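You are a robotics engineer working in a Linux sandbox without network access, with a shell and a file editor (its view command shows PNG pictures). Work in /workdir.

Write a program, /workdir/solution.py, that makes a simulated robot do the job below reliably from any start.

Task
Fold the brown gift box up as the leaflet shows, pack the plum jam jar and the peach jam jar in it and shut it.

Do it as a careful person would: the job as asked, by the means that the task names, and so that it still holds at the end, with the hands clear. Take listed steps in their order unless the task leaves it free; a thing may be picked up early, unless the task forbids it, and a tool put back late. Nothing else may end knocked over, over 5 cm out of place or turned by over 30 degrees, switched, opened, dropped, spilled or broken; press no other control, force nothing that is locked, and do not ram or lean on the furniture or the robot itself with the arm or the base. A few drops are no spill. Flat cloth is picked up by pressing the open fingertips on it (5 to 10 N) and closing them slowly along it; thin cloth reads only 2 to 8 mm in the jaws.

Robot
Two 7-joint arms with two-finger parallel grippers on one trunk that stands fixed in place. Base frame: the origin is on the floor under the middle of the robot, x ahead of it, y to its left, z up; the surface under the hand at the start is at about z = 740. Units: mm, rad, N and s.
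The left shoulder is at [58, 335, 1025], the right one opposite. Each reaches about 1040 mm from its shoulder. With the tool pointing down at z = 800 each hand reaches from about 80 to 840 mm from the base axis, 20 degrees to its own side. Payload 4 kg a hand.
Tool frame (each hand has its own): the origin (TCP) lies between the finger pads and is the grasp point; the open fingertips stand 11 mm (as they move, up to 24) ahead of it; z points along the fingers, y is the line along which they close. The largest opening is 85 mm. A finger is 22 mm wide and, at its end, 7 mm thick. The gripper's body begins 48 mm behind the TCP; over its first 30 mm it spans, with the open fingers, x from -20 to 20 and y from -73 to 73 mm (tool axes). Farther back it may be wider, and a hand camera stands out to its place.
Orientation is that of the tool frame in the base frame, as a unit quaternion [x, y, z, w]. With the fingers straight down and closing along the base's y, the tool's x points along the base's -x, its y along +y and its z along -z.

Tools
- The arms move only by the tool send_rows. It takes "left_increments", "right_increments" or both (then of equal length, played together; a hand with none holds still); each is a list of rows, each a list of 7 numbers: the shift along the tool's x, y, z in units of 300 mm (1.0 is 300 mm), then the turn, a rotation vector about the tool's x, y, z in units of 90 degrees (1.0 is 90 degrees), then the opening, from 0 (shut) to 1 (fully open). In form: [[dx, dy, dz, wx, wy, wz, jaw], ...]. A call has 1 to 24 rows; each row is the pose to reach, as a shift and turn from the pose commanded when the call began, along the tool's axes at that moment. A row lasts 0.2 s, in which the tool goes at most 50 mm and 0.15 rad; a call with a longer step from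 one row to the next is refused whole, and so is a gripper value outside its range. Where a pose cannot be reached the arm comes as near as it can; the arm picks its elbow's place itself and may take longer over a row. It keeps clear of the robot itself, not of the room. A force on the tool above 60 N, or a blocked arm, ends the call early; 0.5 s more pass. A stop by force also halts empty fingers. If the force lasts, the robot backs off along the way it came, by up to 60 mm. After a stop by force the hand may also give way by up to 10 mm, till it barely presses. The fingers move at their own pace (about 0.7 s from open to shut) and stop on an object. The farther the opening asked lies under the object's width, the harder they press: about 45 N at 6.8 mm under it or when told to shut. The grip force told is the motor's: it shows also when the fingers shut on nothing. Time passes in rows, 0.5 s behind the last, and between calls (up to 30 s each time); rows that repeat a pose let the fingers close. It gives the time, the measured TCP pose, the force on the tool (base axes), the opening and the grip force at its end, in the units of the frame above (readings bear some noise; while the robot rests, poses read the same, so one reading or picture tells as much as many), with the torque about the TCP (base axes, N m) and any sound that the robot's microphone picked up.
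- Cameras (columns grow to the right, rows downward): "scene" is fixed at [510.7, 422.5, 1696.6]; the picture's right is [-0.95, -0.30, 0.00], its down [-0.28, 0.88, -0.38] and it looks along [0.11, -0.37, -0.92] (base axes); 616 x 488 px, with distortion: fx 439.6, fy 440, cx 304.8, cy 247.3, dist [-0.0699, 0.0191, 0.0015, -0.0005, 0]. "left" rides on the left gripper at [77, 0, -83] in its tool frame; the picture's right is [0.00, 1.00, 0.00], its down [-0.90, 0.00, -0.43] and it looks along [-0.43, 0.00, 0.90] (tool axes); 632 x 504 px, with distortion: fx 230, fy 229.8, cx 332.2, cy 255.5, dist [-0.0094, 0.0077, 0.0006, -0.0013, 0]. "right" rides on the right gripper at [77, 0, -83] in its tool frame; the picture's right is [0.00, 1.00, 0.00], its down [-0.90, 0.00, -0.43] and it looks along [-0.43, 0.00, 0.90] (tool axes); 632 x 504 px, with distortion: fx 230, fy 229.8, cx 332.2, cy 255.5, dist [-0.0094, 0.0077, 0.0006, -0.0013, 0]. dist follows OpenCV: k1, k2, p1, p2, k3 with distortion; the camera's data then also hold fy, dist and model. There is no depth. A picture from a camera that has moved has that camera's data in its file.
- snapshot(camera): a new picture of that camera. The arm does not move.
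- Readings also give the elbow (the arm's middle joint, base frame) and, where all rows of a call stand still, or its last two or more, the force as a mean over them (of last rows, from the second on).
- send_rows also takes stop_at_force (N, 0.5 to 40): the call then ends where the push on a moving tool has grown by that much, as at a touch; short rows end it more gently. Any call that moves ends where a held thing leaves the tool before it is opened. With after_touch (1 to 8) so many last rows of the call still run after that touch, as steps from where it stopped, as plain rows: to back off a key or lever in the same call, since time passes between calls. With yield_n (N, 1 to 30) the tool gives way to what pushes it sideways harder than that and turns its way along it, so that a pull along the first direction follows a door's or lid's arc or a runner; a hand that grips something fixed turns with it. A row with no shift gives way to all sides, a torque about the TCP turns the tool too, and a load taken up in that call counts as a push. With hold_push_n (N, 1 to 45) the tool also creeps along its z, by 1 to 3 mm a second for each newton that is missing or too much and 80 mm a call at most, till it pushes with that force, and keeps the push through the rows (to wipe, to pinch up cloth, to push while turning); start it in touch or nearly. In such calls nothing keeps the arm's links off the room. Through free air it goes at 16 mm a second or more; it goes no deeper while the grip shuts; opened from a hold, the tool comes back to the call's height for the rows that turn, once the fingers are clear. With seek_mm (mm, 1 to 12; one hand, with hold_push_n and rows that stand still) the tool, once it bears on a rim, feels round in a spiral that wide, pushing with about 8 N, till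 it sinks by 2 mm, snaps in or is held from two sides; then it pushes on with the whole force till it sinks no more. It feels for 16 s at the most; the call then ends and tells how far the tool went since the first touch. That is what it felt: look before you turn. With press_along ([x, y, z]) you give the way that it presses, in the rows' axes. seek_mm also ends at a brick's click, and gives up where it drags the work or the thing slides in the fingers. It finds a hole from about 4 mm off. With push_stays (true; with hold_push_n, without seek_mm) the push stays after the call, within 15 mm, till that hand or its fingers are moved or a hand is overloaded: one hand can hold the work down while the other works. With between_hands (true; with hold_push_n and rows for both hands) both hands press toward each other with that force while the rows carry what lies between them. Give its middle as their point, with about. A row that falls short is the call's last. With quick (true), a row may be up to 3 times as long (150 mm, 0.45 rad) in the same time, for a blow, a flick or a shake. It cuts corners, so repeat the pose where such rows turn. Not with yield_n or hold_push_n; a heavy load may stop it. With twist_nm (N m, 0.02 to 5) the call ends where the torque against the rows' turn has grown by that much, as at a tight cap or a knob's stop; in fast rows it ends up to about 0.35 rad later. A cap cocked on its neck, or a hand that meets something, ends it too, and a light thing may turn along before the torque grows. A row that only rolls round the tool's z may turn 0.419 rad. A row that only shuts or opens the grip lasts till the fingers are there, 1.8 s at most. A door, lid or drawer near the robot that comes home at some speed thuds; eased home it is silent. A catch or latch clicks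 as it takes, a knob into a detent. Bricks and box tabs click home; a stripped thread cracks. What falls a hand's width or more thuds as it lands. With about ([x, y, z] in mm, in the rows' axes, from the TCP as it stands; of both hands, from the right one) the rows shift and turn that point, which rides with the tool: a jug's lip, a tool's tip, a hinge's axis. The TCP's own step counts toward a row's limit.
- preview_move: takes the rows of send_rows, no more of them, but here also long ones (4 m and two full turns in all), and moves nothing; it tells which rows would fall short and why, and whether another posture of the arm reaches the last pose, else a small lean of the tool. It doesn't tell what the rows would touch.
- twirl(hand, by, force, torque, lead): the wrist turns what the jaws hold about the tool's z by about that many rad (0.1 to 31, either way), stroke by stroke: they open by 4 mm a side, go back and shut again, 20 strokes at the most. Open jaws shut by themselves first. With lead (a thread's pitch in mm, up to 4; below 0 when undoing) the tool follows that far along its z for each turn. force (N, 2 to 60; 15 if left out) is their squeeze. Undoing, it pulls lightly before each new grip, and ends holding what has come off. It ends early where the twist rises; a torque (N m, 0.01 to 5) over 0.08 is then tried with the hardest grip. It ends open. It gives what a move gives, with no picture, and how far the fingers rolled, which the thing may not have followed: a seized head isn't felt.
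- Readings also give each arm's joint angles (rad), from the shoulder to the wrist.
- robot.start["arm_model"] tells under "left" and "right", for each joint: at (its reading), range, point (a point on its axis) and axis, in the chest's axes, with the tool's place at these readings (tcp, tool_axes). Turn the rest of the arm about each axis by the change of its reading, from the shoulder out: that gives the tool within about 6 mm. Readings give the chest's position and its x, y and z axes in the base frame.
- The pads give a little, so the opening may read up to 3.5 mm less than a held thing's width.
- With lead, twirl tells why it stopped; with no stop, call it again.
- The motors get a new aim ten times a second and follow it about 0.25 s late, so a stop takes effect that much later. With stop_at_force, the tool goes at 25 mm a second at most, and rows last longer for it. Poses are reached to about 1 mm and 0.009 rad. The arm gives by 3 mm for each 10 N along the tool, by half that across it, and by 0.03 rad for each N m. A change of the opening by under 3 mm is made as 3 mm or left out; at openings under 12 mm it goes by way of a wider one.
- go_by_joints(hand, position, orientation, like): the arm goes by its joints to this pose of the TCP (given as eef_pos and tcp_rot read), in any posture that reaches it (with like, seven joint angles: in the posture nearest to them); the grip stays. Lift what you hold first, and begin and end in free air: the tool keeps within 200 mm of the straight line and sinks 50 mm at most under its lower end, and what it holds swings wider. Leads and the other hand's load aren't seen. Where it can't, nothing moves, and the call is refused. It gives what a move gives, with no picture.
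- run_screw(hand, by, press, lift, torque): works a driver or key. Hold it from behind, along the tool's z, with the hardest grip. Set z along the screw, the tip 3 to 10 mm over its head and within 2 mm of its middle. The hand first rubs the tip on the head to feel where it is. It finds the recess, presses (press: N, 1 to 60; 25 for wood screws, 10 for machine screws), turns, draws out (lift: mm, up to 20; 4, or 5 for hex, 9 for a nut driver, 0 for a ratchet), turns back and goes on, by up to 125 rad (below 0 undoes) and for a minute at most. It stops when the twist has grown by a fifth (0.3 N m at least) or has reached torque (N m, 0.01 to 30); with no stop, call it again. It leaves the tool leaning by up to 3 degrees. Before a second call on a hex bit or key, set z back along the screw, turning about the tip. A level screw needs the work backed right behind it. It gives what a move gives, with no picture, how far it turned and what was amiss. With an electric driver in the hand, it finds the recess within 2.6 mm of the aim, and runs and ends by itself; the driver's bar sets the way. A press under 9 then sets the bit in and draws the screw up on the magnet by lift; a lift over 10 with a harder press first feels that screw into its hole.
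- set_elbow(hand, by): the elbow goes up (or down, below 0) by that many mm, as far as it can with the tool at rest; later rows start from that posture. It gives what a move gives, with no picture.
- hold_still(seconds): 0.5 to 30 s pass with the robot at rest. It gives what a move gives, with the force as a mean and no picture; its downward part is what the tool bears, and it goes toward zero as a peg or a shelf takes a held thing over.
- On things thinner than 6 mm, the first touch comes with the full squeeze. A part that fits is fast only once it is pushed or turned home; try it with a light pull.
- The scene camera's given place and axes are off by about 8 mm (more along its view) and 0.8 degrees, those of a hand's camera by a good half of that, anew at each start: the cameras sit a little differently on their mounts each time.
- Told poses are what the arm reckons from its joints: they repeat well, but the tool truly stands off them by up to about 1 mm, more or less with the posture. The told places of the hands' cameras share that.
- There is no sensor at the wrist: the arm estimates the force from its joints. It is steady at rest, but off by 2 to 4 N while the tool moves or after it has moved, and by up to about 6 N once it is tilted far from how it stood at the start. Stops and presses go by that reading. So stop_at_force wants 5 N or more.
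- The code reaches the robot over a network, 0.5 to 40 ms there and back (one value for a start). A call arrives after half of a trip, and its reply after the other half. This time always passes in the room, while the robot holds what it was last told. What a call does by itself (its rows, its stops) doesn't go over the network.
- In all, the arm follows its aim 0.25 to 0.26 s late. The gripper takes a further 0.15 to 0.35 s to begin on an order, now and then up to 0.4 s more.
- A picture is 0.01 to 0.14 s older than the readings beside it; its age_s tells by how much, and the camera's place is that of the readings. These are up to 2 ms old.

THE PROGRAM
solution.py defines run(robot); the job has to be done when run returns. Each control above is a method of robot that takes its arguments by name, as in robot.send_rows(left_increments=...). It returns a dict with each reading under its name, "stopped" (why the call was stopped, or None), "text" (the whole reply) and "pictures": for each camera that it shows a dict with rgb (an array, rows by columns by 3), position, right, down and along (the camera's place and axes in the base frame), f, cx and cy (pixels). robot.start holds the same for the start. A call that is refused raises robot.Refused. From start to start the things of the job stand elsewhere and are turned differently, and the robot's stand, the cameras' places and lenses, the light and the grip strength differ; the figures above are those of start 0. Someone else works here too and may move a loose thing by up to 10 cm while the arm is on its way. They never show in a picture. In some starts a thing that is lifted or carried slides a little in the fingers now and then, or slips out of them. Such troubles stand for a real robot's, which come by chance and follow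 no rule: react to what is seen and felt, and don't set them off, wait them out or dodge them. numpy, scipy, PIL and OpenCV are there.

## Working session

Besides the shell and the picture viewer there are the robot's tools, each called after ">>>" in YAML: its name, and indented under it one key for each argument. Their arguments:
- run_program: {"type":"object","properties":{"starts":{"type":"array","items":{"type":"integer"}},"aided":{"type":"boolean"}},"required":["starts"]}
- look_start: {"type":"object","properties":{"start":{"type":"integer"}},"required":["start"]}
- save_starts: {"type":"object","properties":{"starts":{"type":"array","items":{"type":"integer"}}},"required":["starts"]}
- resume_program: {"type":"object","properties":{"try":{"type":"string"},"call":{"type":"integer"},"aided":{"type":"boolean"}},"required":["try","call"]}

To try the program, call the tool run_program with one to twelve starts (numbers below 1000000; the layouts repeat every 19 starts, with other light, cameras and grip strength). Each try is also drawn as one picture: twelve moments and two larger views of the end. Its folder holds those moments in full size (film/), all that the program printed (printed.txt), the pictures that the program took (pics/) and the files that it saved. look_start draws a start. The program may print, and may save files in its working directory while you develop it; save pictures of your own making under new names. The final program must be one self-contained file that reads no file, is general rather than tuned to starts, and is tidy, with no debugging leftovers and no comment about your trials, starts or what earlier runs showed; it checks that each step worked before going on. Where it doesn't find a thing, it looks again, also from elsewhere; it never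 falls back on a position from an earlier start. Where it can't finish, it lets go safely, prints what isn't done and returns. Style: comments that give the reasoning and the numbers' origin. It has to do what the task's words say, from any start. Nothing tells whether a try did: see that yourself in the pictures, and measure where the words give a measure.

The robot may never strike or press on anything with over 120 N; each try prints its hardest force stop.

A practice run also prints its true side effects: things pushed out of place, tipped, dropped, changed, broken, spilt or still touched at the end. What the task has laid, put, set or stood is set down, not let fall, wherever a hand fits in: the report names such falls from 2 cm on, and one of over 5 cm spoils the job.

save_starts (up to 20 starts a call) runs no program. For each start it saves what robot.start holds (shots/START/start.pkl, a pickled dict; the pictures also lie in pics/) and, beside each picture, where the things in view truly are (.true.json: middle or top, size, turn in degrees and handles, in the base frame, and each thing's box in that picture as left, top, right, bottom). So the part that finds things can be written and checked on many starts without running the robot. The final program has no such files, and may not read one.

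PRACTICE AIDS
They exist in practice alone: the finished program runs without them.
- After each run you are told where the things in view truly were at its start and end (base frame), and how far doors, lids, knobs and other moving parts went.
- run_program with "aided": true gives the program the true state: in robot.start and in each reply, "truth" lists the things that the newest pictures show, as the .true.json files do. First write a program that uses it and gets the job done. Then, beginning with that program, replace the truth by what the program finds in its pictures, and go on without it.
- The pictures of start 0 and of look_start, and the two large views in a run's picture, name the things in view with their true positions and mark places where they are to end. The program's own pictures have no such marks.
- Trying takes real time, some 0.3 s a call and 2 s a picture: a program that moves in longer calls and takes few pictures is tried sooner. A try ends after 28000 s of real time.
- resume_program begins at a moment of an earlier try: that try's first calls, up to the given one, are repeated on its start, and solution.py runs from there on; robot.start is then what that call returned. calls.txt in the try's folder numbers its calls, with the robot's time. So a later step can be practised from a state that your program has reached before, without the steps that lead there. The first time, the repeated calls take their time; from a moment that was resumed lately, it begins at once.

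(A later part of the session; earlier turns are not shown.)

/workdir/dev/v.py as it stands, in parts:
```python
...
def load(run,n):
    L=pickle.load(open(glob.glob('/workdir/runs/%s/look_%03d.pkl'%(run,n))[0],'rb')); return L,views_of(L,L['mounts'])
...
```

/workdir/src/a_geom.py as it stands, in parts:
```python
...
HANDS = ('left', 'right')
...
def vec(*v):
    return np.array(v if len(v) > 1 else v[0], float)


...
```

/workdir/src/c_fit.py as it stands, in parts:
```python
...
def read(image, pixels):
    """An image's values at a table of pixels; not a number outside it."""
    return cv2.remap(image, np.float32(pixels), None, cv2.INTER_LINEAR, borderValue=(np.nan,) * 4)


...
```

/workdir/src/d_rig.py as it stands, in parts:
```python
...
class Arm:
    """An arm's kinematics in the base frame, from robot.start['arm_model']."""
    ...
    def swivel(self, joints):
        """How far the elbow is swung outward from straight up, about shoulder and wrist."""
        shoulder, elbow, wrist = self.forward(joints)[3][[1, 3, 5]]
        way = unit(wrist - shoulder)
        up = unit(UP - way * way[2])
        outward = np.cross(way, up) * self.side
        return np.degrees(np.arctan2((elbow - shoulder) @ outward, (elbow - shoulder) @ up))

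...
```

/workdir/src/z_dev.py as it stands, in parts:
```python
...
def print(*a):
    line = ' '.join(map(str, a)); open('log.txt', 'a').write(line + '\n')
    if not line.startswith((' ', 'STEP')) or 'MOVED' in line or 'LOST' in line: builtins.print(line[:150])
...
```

>>> run_program:
  starts: [38,40,43,46,49,50]
  aided: true

```text
start 38: the program ran to its end; ended at 658 s after 261 calls; force stops 0; side effects: none; picture: runs/051_start38/film.png
truly, at the start (base frame, mm): brown gift box middle [523.0, 163.0, 741.0], turned -51.0 degrees; plum jam jar middle [575.0, -193.0, 763.0], turned -53.0 degrees; brown gift box inside top [526.0, 166.0, 743.0], turned -51.0 degrees; peach jam jar middle [650.0, -180.0, 763.0], turned -90.0 degrees; brown gift box left outer wall middle [445.0, 261.0, 741.0], turned to -0.0 degrees (shut 90.0, open 0.0); brown gift box left back ear middle [518.0, 304.0, 741.0], turned to 0.0 degrees (shut 90.0, open 0.0); brown gift box left wall top middle [424.0, 288.0, 741.0], turned to 0.0 degrees (shut 90.0, open 0.0); brown gift box back wall middle [590.0, 216.0, 741.0], turned to -0.0 degrees (shut 90.0, open 0.0); brown gift box left front ear middle [387.0, 200.0, 741.0], turned to -0.0 degrees (shut 90.0, open 0.0); brown gift box front wall middle [457.0, 110.0, 741.0], turned to 0.0 degrees (shut 90.0, open 0.0); brown gift box left inner wall middle [402.0, 315.0, 741.0], turned to 0.0 degrees (shut 90.0, open 0.0); brown gift box right front ear middle [528.0, 22.0, 741.0], turned to -0.0 degrees (shut 90.0, open 0.0); brown gift box left lid wing middle [591.0, 351.0, 741.0], turned to 0.0 degrees (shut 90.0, open 0.0); brown gift box lid middle [656.0, 269.0, 741.0], turned to -0.0 degrees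 (shut 90.0, open 0.0); brown gift box right outer wall middle [601.0, 65.0, 741.0], turned to -0.0 degrees (shut 90.0, open 0.0); brown gift box right back ear middle [660.0, 126.0, 741.0], turned to 0.0 degrees (shut 90.0, open 0.0)
truly, at the end (base frame, mm): brown gift box left wall top middle [524.0, 315.0, 805.0], turned to 81.5 degrees (shut 90.0, open 0.0); brown gift box right wall top middle [522.0, 134.0, 805.0], turned to 82.6 degrees (shut 90.0, open 0.0); brown gift box left outer wall middle [524.0, 318.0, 773.0], turned to 89.6 degrees (shut 90.0, open 0.0); brown gift box right outer wall middle [522.0, 131.0, 773.0], turned to 89.6 degrees (shut 90.0, open 0.0); brown gift box left lid wing middle [525.0, 307.0, 779.0], turned to 89.1 degrees (shut 90.0, open 0.0); brown gift box left inner wall middle [524.0, 311.0, 775.0], turned to 97.8 degrees (shut 90.0, open 0.0); brown gift box right lid wing middle [523.0, 142.0, 779.0], turned to 89.1 degrees (shut 90.0, open 0.0); brown gift box right inner wall middle [522.0, 138.0, 774.0], turned to 96.7 degrees (shut 90.0, open 0.0); brown gift box lid middle [523.0, 224.0, 802.0], turned to 91.3 degrees (shut 90.0, open 0.0); brown gift box front wall middle [469.0, 225.0, 773.0], turned to 89.2 degrees (shut 90.0, open 0.0); brown gift box tuck flap middle [472.0, 225.0, 772.0], turned to 88.3 degrees (shut 90.0, open 0.0); brown gift box back wall middle [577.0, 224.0, 773.0], turned to 91.2 degrees (shut 90.0, open 0.0); gift box leaflet middle [930.0, 125.0, 873.0], turned -108.0 degrees
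truly, parts that move: brown gift box left outer wall turns from 90 (shut) to 0 (open) degrees: -0 at the start, -0 to 90.4 on the way, 89.6 at the end; brown gift box left back ear turns from 90 (shut) to 0 (open) degrees: 0 at the start, -37.1 to 148.2 on the way, 89.5 at the end; brown gift box left wall top turns from 90 (shut) to 0 (open) degrees: 0 at the start, 0 to 99.3 on the way, 81.5 at the end; brown gift box back wall turns from 90 (shut) to 0 (open) degrees: -0 at the start, -0 to 149 on the way, 91.2 at the end; brown gift box left front ear turns from 90 (shut) to 0 (open) degrees: -0 at the start, -2.6 to 152.5 on the way, 89.5 at the end; brown gift box front wall turns from 90 (shut) to 0 (open) degrees: 0 at the start, 0 to 135.8 on the way, 89.2 at the end; brown gift box left inner wall turns from 90 (shut) to 0 (open) degrees: 0 at the start, 0 to 109.4 on the way, 97.8 at the end; brown gift box right front ear turns from 90 (shut) to 0 (open) degrees: -0 at the start, -2.6 to 147.1 on the way, 89.5 at the end
DONE 658.4 clicks 4

start 40: the program ran to its end; ended at 636 s after 256 calls; force stops 0; side effects: none; picture: runs/051_start40/film.png
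truly, at the start (base frame, mm): brown gift box middle [539.0, 201.0, 741.0], turned -121.0 degrees; plum jam jar middle [466.0, -216.0, 763.0], turned -109.0 degrees; brown gift box inside top [543.0, 199.0, 743.0], turned -121.0 degrees; peach jam jar middle [571.0, -211.0, 763.0], turned -77.0 degrees; brown gift box front wall middle [466.0, 245.0, 741.0], turned to 0.0 degrees (shut 90.0, open 0.0); brown gift box right front ear middle [409.0, 147.0, 741.0], turned to -0.0 degrees (shut 90.0, open 0.0); brown gift box right outer wall middle [475.0, 94.0, 741.0], turned to -0.0 degrees (shut 90.0, open 0.0); brown gift box back wall middle [613.0, 157.0, 741.0], turned to -0.0 degrees (shut 90.0, open 0.0); brown gift box left front ear middle [526.0, 342.0, 741.0], turned to -0.0 degrees (shut 90.0, open 0.0); brown gift box left outer wall middle [604.0, 308.0, 741.0], turned to -0.0 degrees (shut 90.0, open 0.0); brown gift box right wall top middle [457.0, 64.0, 741.0], turned to 0.0 degrees (shut 90.0, open 0.0); brown gift box right back ear middle [553.0, 60.0, 741.0], turned to 0.0 degrees (shut 90.0, open 0.0); brown gift box left back ear middle [670.0, 255.0, 741.0], turned to 0.0 degrees (shut 90.0, open 0.0); brown gift box left wall top middle [622.0, 338.0, 741.0], turned to 0.0 degrees (shut 90.0, open 0.0); brown gift box right inner wall middle [439.0, 35.0, 741.0], turned to 0.0 degrees (shut 90.0, open 0.0); brown gift box lid middle [684.0, 114.0, 741.0], turned to -0.0 degrees (shut 90.0, open 0.0)
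truly, at the end (base frame, mm): brown gift box right wall top middle [491.0, 136.0, 805.0], turned to 82.2 degrees (shut 90.0, open 0.0); brown gift box left wall top middle [492.0, 316.0, 805.0], turned to 81.2 degrees (shut 90.0, open 0.0); brown gift box right outer wall middle [491.0, 133.0, 773.0], turned to 89.6 degrees (shut 90.0, open 0.0); brown gift box left outer wall middle [492.0, 320.0, 773.0], turned to 89.6 degrees (shut 90.0, open 0.0); brown gift box right lid wing middle [492.0, 144.0, 779.0], turned to 89.1 degrees (shut 90.0, open 0.0); brown gift box left lid wing middle [493.0, 309.0, 779.0], turned to 89.1 degrees (shut 90.0, open 0.0); brown gift box right inner wall middle [491.0, 140.0, 774.0], turned to 97.1 degrees (shut 90.0, open 0.0); brown gift box left inner wall middle [492.0, 313.0, 775.0], turned to 98.0 degrees (shut 90.0, open 0.0); brown gift box lid middle [492.0, 226.0, 802.0], turned to 91.2 degrees (shut 90.0, open 0.0); brown gift box front wall middle [437.0, 226.0, 773.0], turned to 89.2 degrees (shut 90.0, open 0.0); brown gift box tuck flap middle [440.0, 226.0, 772.0], turned to 88.4 degrees (shut 90.0, open 0.0); brown gift box back wall middle [545.0, 226.0, 773.0], turned to 91.2 degrees (shut 90.0, open 0.0)
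truly, parts that move: brown gift box front wall turns from 90 (shut) to 0 (open) degrees: 0 at the start, 0 to 135.3 on the way, 89.2 at the end; brown gift box right front ear turns from 90 (shut) to 0 (open) degrees: -0 at the start, -1.8 to 145.5 on the way, 89.5 at the end; brown gift box right outer wall turns from 90 (shut) to 0 (open) degrees: -0 at the start, -0 to 90.1 on the way, 89.6 at the end; brown gift box back wall turns from 90 (shut) to 0 (open) degrees: -0 at the start, -0 to 149.5 on the way, 91.2 at the end; brown gift box left front ear turns from 90 (shut) to 0 (open) degrees: -0 at the start, -1.8 to 149.1 on the way, 89.5 at the end; brown gift box left outer wall turns from 90 (shut) to 0 (open) degrees: -0 at the start, -0 to 90.3 on the way, 89.6 at the end; brown gift box right wall top turns from 90 (shut) to 0 (open) degrees: 0 at the start, 0 to 99.1 on the way, 82.2 at the end; brown gift box right back ear turns from 90 (shut) to 0 (open) degrees: 0 at the start, -16.3 to 145.4 on the way, 89.5 at the end
DONE 635.5 clicks 4

start 43: the program ran to its end; ended at 627 s after 252 calls; force stops 0; side effects: none; picture: runs/051_start43/film.png
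truly, at the start (base frame, mm): brown gift box middle [602.0, 122.0, 741.0], turned -127.0 degrees; plum jam jar middle [573.0, -239.0, 763.0], turned -90.0 degrees; brown gift box inside top [605.0, 120.0, 743.0], turned -127.0 degrees; peach jam jar middle [646.0, -245.0, 763.0], turned -87.0 degrees; brown gift box front wall middle [534.0, 174.0, 741.0], turned to 0.0 degrees (shut 90.0, open 0.0); brown gift box left front ear middle [603.0, 264.0, 741.0], turned to -0.0 degrees (shut 90.0, open 0.0); brown gift box right front ear middle [467.0, 82.0, 741.0], turned to -0.0 degrees (shut 90.0, open 0.0); brown gift box left outer wall middle [677.0, 222.0, 741.0], turned to -0.0 degrees (shut 90.0, open 0.0); brown gift box right outer wall middle [527.0, 23.0, 741.0], turned to -0.0 degrees (shut 90.0, open 0.0); brown gift box left wall top middle [698.0, 250.0, 741.0], turned to 0.0 degrees (shut 90.0, open 0.0); brown gift box right wall top middle [506.0, -5.0, 741.0], turned to 0.0 degrees (shut 90.0, open 0.0); brown gift box back wall middle [671.0, 71.0, 741.0], turned to -0.0 degrees (shut 90.0, open 0.0); brown gift box left inner wall middle [719.0, 278.0, 741.0], turned to 0.0 degrees (shut 90.0, open 0.0); brown gift box right inner wall middle [485.0, -33.0, 741.0], turned to 0.0 degrees (shut 90.0, open 0.0); brown gift box left back ear middle [738.0, 163.0, 741.0], turned to 0.0 degrees (shut 90.0, open 0.0); brown gift box right back ear middle [601.0, -19.0, 741.0], turned to 0.0 degrees (shut 90.0, open 0.0)
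truly, at the end (base frame, mm): brown gift box right wall top middle [521.0, 142.0, 805.0], turned to 81.4 degrees (shut 90.0, open 0.0); brown gift box left wall top middle [523.0, 322.0, 805.0], turned to 81.6 degrees (shut 90.0, open 0.0); brown gift box right outer wall middle [521.0, 138.0, 773.0], turned to 89.6 degrees (shut 90.0, open 0.0); brown gift box right lid wing middle [522.0, 150.0, 779.0], turned to 89.7 degrees (shut 90.0, open 0.0); brown gift box right inner wall middle [521.0, 145.0, 775.0], turned to 97.9 degrees (shut 90.0, open 0.0); brown gift box left outer wall middle [523.0, 325.0, 773.0], turned to 89.6 degrees (shut 90.0, open 0.0); brown gift box left lid wing middle [524.0, 314.0, 779.0], turned to 89.1 degrees (shut 90.0, open 0.0); brown gift box left inner wall middle [523.0, 318.0, 775.0], turned to 97.7 degrees (shut 90.0, open 0.0); brown gift box lid middle [522.0, 232.0, 802.0], turned to 91.3 degrees (shut 90.0, open 0.0); brown gift box tuck flap middle [471.0, 232.0, 772.0], turned to 88.3 degrees (shut 90.0, open 0.0); brown gift box front wall middle [468.0, 232.0, 773.0], turned to 89.2 degrees (shut 90.0, open 0.0); brown gift box back wall middle [575.0, 231.0, 773.0], turned to 91.2 degrees (shut 90.0, open 0.0)
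truly, parts that move: brown gift box front wall turns from 90 (shut) to 0 (open) degrees: 0 at the start, 0 to 136.1 on the way, 89.2 at the end; brown gift box left front ear turns from 90 (shut) to 0 (open) degrees: -0 at the start, -3 to 144.5 on the way, 89.5 at the end; brown gift box right front ear turns from 90 (shut) to 0 (open) degrees: -0 at the start, -3 to 144.4 on the way, 89.5 at the end; brown gift box left outer wall turns from 90 (shut) to 0 (open) degrees: -0 at the start, -0 to 90.4 on the way, 89.6 at the end; brown gift box right outer wall turns from 90 (shut) to 0 (open) degrees: -0 at the start, -0 to 90.4 on the way, 89.6 at the end; brown gift box left wall top turns from 90 (shut) to 0 (open) degrees: 0 at the start, 0 to 99.1 on the way, 81.6 at the end; brown gift box right wall top turns from 90 (shut) to 0 (open) degrees: 0 at the start, 0 to 99.2 on the way, 81.4 at the end; brown gift box back wall turns from 90 (shut) to 0 (open) degrees: -0 at the start, -0 to 148.5 on the way, 91.2 at the end
DONE 627.2 clicks 4

start 46: the program ran to its end; ended at 633 s after 254 calls; force stops 0; side effects: none; picture: runs/051_start46/film.png
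truly, at the start (base frame, mm): brown gift box middle [462.0, 11.0, 741.0], turned -109.0 degrees; plum jam jar middle [490.0, -238.0, 763.0], turned -85.0 degrees; brown gift box inside top [466.0, 10.0, 743.0], turned -109.0 degrees; peach jam jar middle [595.0, -239.0, 763.0], turned -106.0 degrees; brown gift box left back ear middle [579.0, 90.0, 741.0], turned to 0.0 degrees (shut 90.0, open 0.0); brown gift box left outer wall middle [504.0, 129.0, 741.0], turned to -0.0 degrees (shut 90.0, open 0.0); brown gift box left wall top middle [515.0, 162.0, 741.0], turned to 0.0 degrees (shut 90.0, open 0.0); brown gift box left inner wall middle [527.0, 194.0, 741.0], turned to 0.0 degrees (shut 90.0, open 0.0); brown gift box back wall middle [543.0, -17.0, 741.0], turned to -0.0 degrees (shut 90.0, open 0.0); brown gift box left lid wing middle [657.0, 54.0, 741.0], turned to 0.0 degrees (shut 90.0, open 0.0); brown gift box left front ear middle [421.0, 146.0, 741.0], turned to -0.0 degrees (shut 90.0, open 0.0); brown gift box lid middle [622.0, -45.0, 741.0], turned to -0.0 degrees (shut 90.0, open 0.0); brown gift box front wall middle [382.0, 39.0, 741.0], turned to 0.0 degrees (shut 90.0, open 0.0); brown gift box right inner wall middle [398.0, -172.0, 741.0], turned to 0.0 degrees (shut 90.0, open 0.0); brown gift box right wall top middle [409.0, -140.0, 741.0], turned to 0.0 degrees (shut 90.0, open 0.0); brown gift box right back ear middle [504.0, -124.0, 741.0], turned to 0.0 degrees (shut 90.0, open 0.0)
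truly, at the end (base frame, mm): brown gift box right wall top middle [489.0, 137.0, 805.0], turned to 82.7 degrees (shut 90.0, open 0.0); brown gift box left wall top middle [493.0, 317.0, 805.0], turned to 81.7 degrees (shut 90.0, open 0.0); brown gift box right outer wall middle [489.0, 134.0, 773.0], turned to 89.6 degrees (shut 90.0, open 0.0); brown gift box left outer wall middle [493.0, 321.0, 773.0], turned to 89.6 degrees (shut 90.0, open 0.0); brown gift box right lid wing middle [490.0, 145.0, 779.0], turned to 89.1 degrees (shut 90.0, open 0.0); brown gift box right inner wall middle [489.0, 141.0, 774.0], turned to 96.6 degrees (shut 90.0, open 0.0); brown gift box left lid wing middle [494.0, 310.0, 779.0], turned to 89.1 degrees (shut 90.0, open 0.0); brown gift box left inner wall middle [493.0, 314.0, 775.0], turned to 97.6 degrees (shut 90.0, open 0.0); brown gift box lid middle [491.0, 227.0, 802.0], turned to 91.3 degrees (shut 90.0, open 0.0); brown gift box front wall middle [437.0, 228.0, 773.0], turned to 89.2 degrees (shut 90.0, open 0.0); brown gift box tuck flap middle [440.0, 228.0, 772.0], turned to 88.3 degrees (shut 90.0, open 0.0); brown gift box back wall middle [544.0, 226.0, 773.0], turned to 91.2 degrees (shut 90.0, open 0.0)
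truly, parts that move: brown gift box left back ear turns from 90 (shut) to 0 (open) degrees: 0 at the start, -37.4 to 150 on the way, 89.5 at the end; brown gift box left outer wall turns from 90 (shut) to 0 (open) degrees: -0 at the start, -0 to 90.4 on the way, 89.6 at the end; brown gift box left wall top turns from 90 (shut) to 0 (open) degrees: 0 at the start, 0 to 99.3 on the way, 81.7 at the end; brown gift box left inner wall turns from 90 (shut) to 0 (open) degrees: 0 at the start, 0 to 109.7 on the way, 97.6 at the end; brown gift box back wall turns from 90 (shut) to 0 (open) degrees: -0 at the start, -0 to 149.8 on the way, 91.2 at the end; brown gift box left lid wing turns from 90 (shut) to 0 (open) degrees: 0 at the start, 0 to 150 on the way, 89.1 at the end; brown gift box left front ear turns from 90 (shut) to 0 (open) degrees: -0 at the start, -0.5 to 151.6 on the way, 89.5 at the end; brown gift box lid turns from 90 (shut) to 0 (open) degrees: -0 at the start, -1.2 to 91.3 on the way, 91.3 at the end
DONE 633.3 clicks 4

start 49: the program ran to its end; ended at 8 s after 3 calls; force stops 0; side effects: none; picture: runs/051_start49/film.png
truly, at the start (base frame, mm): brown gift box middle [610.0, 213.0, 741.0], turned -120.0 degrees; plum jam jar middle [541.0, -97.0, 763.0], turned -97.0 degrees; brown gift box inside top [614.0, 211.0, 743.0], turned -120.0 degrees; peach jam jar middle [639.0, -162.0, 763.0], turned -104.0 degrees; brown gift box left front ear middle [595.0, 354.0, 741.0], turned to -0.0 degrees (shut 90.0, open 0.0); brown gift box front wall middle [537.0, 256.0, 741.0], turned to 0.0 degrees (shut 90.0, open 0.0); brown gift box left outer wall middle [674.0, 321.0, 741.0], turned to -0.0 degrees (shut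 90.0, open 0.0); brown gift box left wall top middle [691.0, 351.0, 741.0], turned to 0.0 degrees (shut 90.0, open 0.0); brown gift box right front ear middle [480.0, 157.0, 741.0], turned to -0.0 degrees (shut 90.0, open 0.0); brown gift box left inner wall middle [708.0, 380.0, 741.0], turned to 0.0 degrees (shut 90.0, open 0.0); brown gift box left back ear middle [740.0, 269.0, 741.0], turned to 0.0 degrees (shut 90.0, open 0.0); brown gift box back wall middle [684.0, 170.0, 741.0], turned to -0.0 degrees (shut 90.0, open 0.0); brown gift box right outer wall middle [547.0, 105.0, 741.0], turned to -0.0 degrees (shut 90.0, open 0.0); brown gift box right wall top middle [530.0, 75.0, 741.0], turned to 0.0 degrees (shut 90.0, open 0.0); brown gift box right back ear middle [625.0, 72.0, 741.0], turned to 0.0 degrees (shut 90.0, open 0.0); brown gift box right inner wall middle [512.0, 45.0, 741.0], turned to 0.0 degrees (shut 90.0, open 0.0)
truly, at the end (base frame, mm): brown gift box middle [610.0, 213.0, 741.0], turned -120.0 degrees; plum jam jar middle [541.0, -97.0, 763.0], turned -97.0 degrees; brown gift box inside top [614.0, 211.0, 743.0], turned -120.0 degrees; peach jam jar middle [639.0, -162.0, 763.0], turned -104.0 degrees; brown gift box left front ear middle [595.0, 354.0, 741.0], turned to -0.0 degrees (shut 90.0, open 0.0); brown gift box front wall middle [537.0, 256.0, 741.0], turned to 0.0 degrees (shut 90.0, open 0.0); brown gift box left outer wall middle [674.0, 321.0, 741.0], turned to -0.0 degrees (shut 90.0, open 0.0); brown gift box left wall top middle [691.0, 351.0, 741.0], turned to 0.0 degrees (shut 90.0, open 0.0); brown gift box left inner wall middle [708.0, 380.0, 741.0], turned to 0.0 degrees (shut 90.0, open 0.0); brown gift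 box right front ear middle [480.0, 157.0, 741.0], turned to -0.0 degrees (shut 90.0, open 0.0); brown gift box left back ear middle [740.0, 269.0, 741.0], turned to 0.0 degrees (shut 90.0, open 0.0); brown gift box back wall middle [684.0, 170.0, 741.0], turned to -0.0 degrees (shut 90.0, open 0.0); brown gift box right outer wall middle [547.0, 105.0, 741.0], turned to -0.0 degrees (shut 90.0, open 0.0); brown gift box right wall top middle [530.0, 75.0, 741.0], turned to 0.0 degrees (shut 90.0, open 0.0)
truly, parts that move: brown gift box left front ear turns from 90 (shut) to 0 (open) degrees: -0 at the start, -0 to -0 on the way, -0 at the end; brown gift box front wall turns from 90 (shut) to 0 (open) degrees: 0 at the start, 0 to 0 on the way, 0 at the end; brown gift box left outer wall turns from 90 (shut) to 0 (open) degrees: -0 at the start, -0 to -0 on the way, -0 at the end; brown gift box left wall top turns from 90 (shut) to 0 (open) degrees: 0 at the start, 0 to 0 on the way, 0 at the end; brown gift box right front ear turns from 90 (shut) to 0 (open) degrees: -0 at the start, -0 to -0 on the way, -0 at the end; brown gift box left inner wall turns from 90 (shut) to 0 (open) degrees: 0 at the start, 0 to 0 on the way, 0 at the end; brown gift box left back ear turns from 90 (shut) to 0 (open) degrees: 0 at the start, 0 to 0 on the way, 0 at the end; brown gift box back wall turns from 90 (shut) to 0 (open) degrees: -0 at the start, -0 to -0 on the way, -0 at the end
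FAILED Missed('stopped in row 19 (right hand): the arm was blocked; the commanded pose is now the measured one') [3]

start 50: the program ran to its end; ended at 636 s after 250 calls; force stops 0; side effects: none; picture: runs/051_start50/film.png
truly, at the start (base frame, mm): brown gift box middle [551.0, -33.0, 741.0], turned -54.0 degrees; plum jam jar middle [529.0, -266.0, 763.0], turned -124.0 degrees; brown gift box inside top [555.0, -31.0, 743.0], turned -54.0 degrees; peach jam jar middle [621.0, -261.0, 763.0], turned -94.0 degrees; brown gift box left wall top middle [458.0, 97.0, 741.0], turned to 0.0 degrees (shut 90.0, open 0.0); brown gift box left inner wall middle [439.0, 125.0, 741.0], turned to 0.0 degrees (shut 90.0, open 0.0); brown gift box left outer wall middle [479.0, 68.0, 741.0], turned to -0.0 degrees (shut 90.0, open 0.0); brown gift box left front ear middle [417.0, 10.0, 741.0], turned to -0.0 degrees (shut 90.0, open 0.0); brown gift box left back ear middle [554.0, 108.0, 741.0], turned to 0.0 degrees (shut 90.0, open 0.0); brown gift box front wall middle [482.0, -83.0, 741.0], turned to 0.0 degrees (shut 90.0, open 0.0); brown gift box right front ear middle [549.0, -175.0, 741.0], turned to -0.0 degrees (shut 90.0, open 0.0); brown gift box back wall middle [621.0, 16.0, 741.0], turned to -0.0 degrees (shut 90.0, open 0.0); brown gift box left lid wing middle [628.0, 151.0, 741.0], turned to 0.0 degrees (shut 90.0, open 0.0); brown gift box lid middle [689.0, 65.0, 741.0], turned to -0.0 degrees (shut 90.0, open 0.0); brown gift box right wall top middle [644.0, -164.0, 741.0], turned to 0.0 degrees (shut 90.0, open 0.0); brown gift box right outer wall middle [624.0, -135.0, 741.0], turned to -0.0 degrees (shut 90.0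, open 0.0)
truly, at the end (base frame, mm): brown gift box right wall top middle [520.0, 138.0, 805.0], turned to 83.3 degrees (shut 90.0, open 0.0); brown gift box left wall top middle [524.0, 318.0, 805.0], turned to 82.2 degrees (shut 90.0, open 0.0); brown gift box right outer wall middle [520.0, 134.0, 773.0], turned to 89.6 degrees (shut 90.0, open 0.0); brown gift box left outer wall middle [524.0, 321.0, 773.0], turned to 89.6 degrees (shut 90.0, open 0.0); brown gift box right lid wing middle [521.0, 146.0, 779.0], turned to 89.1 degrees (shut 90.0, open 0.0); brown gift box right inner wall middle [520.0, 142.0, 774.0], turned to 96.0 degrees (shut 90.0, open 0.0); brown gift box left lid wing middle [525.0, 310.0, 779.0], turned to 89.1 degrees (shut 90.0, open 0.0); brown gift box left inner wall middle [524.0, 314.0, 774.0], turned to 97.1 degrees (shut 90.0, open 0.0); brown gift box lid middle [522.0, 228.0, 802.0], turned to 91.3 degrees (shut 90.0, open 0.0); brown gift box front wall middle [468.0, 229.0, 773.0], turned to 89.2 degrees (shut 90.0, open 0.0); brown gift box tuck flap middle [471.0, 229.0, 772.0], turned to 88.3 degrees (shut 90.0, open 0.0); brown gift box back wall middle [575.0, 227.0, 773.0], turned to 91.2 degrees (shut 90.0, open 0.0)
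truly, parts that move: brown gift box left wall top turns from 90 (shut) to 0 (open) degrees: 0 at the start, -0.1 to 98.9 on the way, 82.2 at the end; brown gift box left inner wall turns from 90 (shut) to 0 (open) degrees: 0 at the start, 0 to 109.6 on the way, 97.1 at the end; brown gift box left outer wall turns from 90 (shut) to 0 (open) degrees: -0 at the start, -0 to 90.4 on the way, 89.6 at the end; brown gift box left front ear turns from 90 (shut) to 0 (open) degrees: -0 at the start, -2.4 to 149.2 on the way, 89.5 at the end; brown gift box left back ear turns from 90 (shut) to 0 (open) degrees: 0 at the start, -36.8 to 146.6 on the way, 89.5 at the end; brown gift box front wall turns from 90 (shut) to 0 (open) degrees: 0 at the start, 0 to 135.7 on the way, 89.2 at the end; brown gift box right front ear turns from 90 (shut) to 0 (open) degrees: -0 at the start, -2.4 to 145.5 on the way, 89.5 at the end; brown gift box back wall turns from 90 (shut) to 0 (open) degrees: -0 at the start, -0 to 149.2 on the way, 91.2 at the end
DONE 635.6 clicks 4
```

```bash
cd /workdir && cat runs/051_start49/calls.txt | cut -c1-200; cat runs/051_start49/log.txt; python3 - <<'E'
exec(open('/workdir/dev/v.py').read())
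for r in ('051_start49','051_start50'):
  T=pickle.load(open('/workdir/runs/%s/trace.pkl'%r,'rb'))
  for n,name,t,d in T[:4]:
    print(n,name,t,*[(h[0],vec(d[h+'_eef_pos']).round(),vec(d[h+'_joint angles']),vec(d[h+'_elbow']).round(),vec(d[h+'_force']).round()) for h in HANDS[1:]])
for k in range(0,38,3):
    st=pickle.load(open('/workdir/shots/%d/start.pkl'%k,'rb')); a=Arm(st,'right'); print(k,vec(st['right_eef_pos']).round(),vec(st['right_joint angles']),round(a.swivel(vec(st['right_joint angles']))),vec(st['left_eef_pos']).round(),round(Arm(st,'left').swivel(vec(st['left_joint angles']))),vec(st['chest position']).round())
print(a.low,a.high)
E
```

```text
1 2.0 s go_by_joints
2 3.8 s go_by_joints
3 8.1 s send_rows
STEP 0 survey [0] t=0
   NOTE[3] the right forearm leant on something, up to 53 N
   NOTE[3] hardest press of base, trunk or arm so far: 45 N
   NOTE[3] stopped in row 19 (right hand): the arm was blocked; the commanded pose is now the measured one
FAILED Missed('stopped in row 19 (right hand): the arm was blocked; the commanded pose is now the measured one') [3]
1 go_by_joints 2.0 ('r', array([ 442., -611., 1031.]), array([-0.62,  0.41,  0.03,  1.39, -0.01,  1.34, -2.5 ]), array([ 193., -431., 1411.]), array([ 0.,  0., -0.]))
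2 go_by_joints 3.8 ('r', array([ 442., -611., 1031.]), array([-0.9 ,  0.45, -0.42,  1.38,  0.18,  1.36, -2.66]), array([ 167., -474., 1406.]), array([ 0.,  0., -0.]))
3 send_rows 8.1 ('r', array([ 444., -604., 1036.]), array([-1.19,  0.75, -0.98,  1.12,  0.33,  1.68, -0.57]), array([ 158., -597., 1335.]), array([-0.,  1.,  1.]))
1 go_by_joints 2.1 ('r', array([ 471., -271., 1075.]), array([-0.65,  0.56, -1.34,  1.45,  0.54,  1.55,  2.48]), array([ 226., -470., 1385.]), array([ 0.,  0., -0.]))
2 go_by_joints 3.7 ('r', array([ 471., -271., 1075.]), array([-0.65,  0.56, -1.34,  1.45,  0.54,  1.55,  2.48]), array([ 226., -470., 1385.]), array([-0.,  0.,  1.]))
3 go_by_joints 5.1 ('r', array([ 471., -270., 1074.]), array([-0.56,  0.43, -1.06,  1.45,  0.37,  1.48,  2.64]), array([ 199., -427., 1410.]), array([-1.,  1.,  0.]))
4 go_by_joints 6.8 ('r', array([ 471., -271., 1075.]), array([-0.34,  0.32, -0.67,  1.46,  0.2 ,  1.43,  2.81]), array([ 179., -379., 1426.]), array([-0.,  0., -0.]))
0 [ 504. -203. 1012.] [-0.29  0.56 -0.94  1.45  0.45  1.36  2.47] 30 [ 494.  225. 1059.] 39 [   0.    0. 1025.]
3 [ 508. -193.  987.] [-0.24  0.58 -0.89  1.48  0.45  1.3   2.46] 30 [ 478.  260. 1017.] 30 [  -0.    0. 1025.]
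6 [ 422. -182. 1080.] [-0.22  0.28 -0.8   1.51  0.2   1.44  2.55] 16 [546. 309. 976.] 56 [  -0.    0. 1025.]
9 [ 511. -185.  978.] [-0.18  0.58 -0.81  1.48  0.43  1.26  2.46] 27 [ 502.  206. 1049.] 26 [   0.    0. 1025.]
12 [ 508. -368. 1034.] [ 0.52  0.44  0.92  1.49 -0.35  1.38 -2.72] -25 [ 455.   69. 1082.] 10 [   0.   -0. 1025.]
15 [ 457. -295. 1077.] [-0.77  0.56 -1.45  1.49  0.56  1.57  2.49] 44 [ 446.  113. 1048.] 14 [  -0.   -0. 1025.]
18 [ 478. -260. 1015.] [-0.47  0.46 -0.95  1.57  0.39  1.31  2.6 ] 26 [ 521.  157. 1030.] 25 [  -0.    0. 1025.]
21 [ 546. -240.  975.] [-0.34  0.67 -0.93  1.41  0.54  1.33  2.52] 34 [561. 327. 982.] -25 [  -0.   -0. 1025.]
24 [ 482. -250. 1012.] [-0.43  0.47 -0.94  1.56  0.39  1.31  2.59] 26 [ 493.  230. 1014.] 18 [   0.   -0. 1025.]
27 [ 515. -357. 1022.] [ 0.52  0.46  0.9   1.5  -0.37  1.36 -2.73] -25 [ 538.   77. 1016.] 20 [   0.    0. 1025.]
30 [ 511. -186. 1001.] [-0.2   0.56 -0.85  1.44  0.43  1.33  2.47] 28 [509. 281. 992.] 33 [  -0.   -0. 1025.]
33 [ 522. -150. 1034.] [-0.03  0.55 -0.7   1.28  0.35  1.43  2.5 ] 24 [ 521.  245. 1012.] 27 [   0.   -0. 1025.]
36 [ 522. -150. 1018.] [-0.01  0.56 -0.66  1.31  0.33  1.38  2.5 ] 23 [ 472.  267. 1024.] 15 [   0.    0. 1025.]
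[-3.05 -2.2  -3.05  0.03 -3.05 -2.04 -3.05] [3.05 2.2  3.05 2.53 3.05 2.04 3.05]
```

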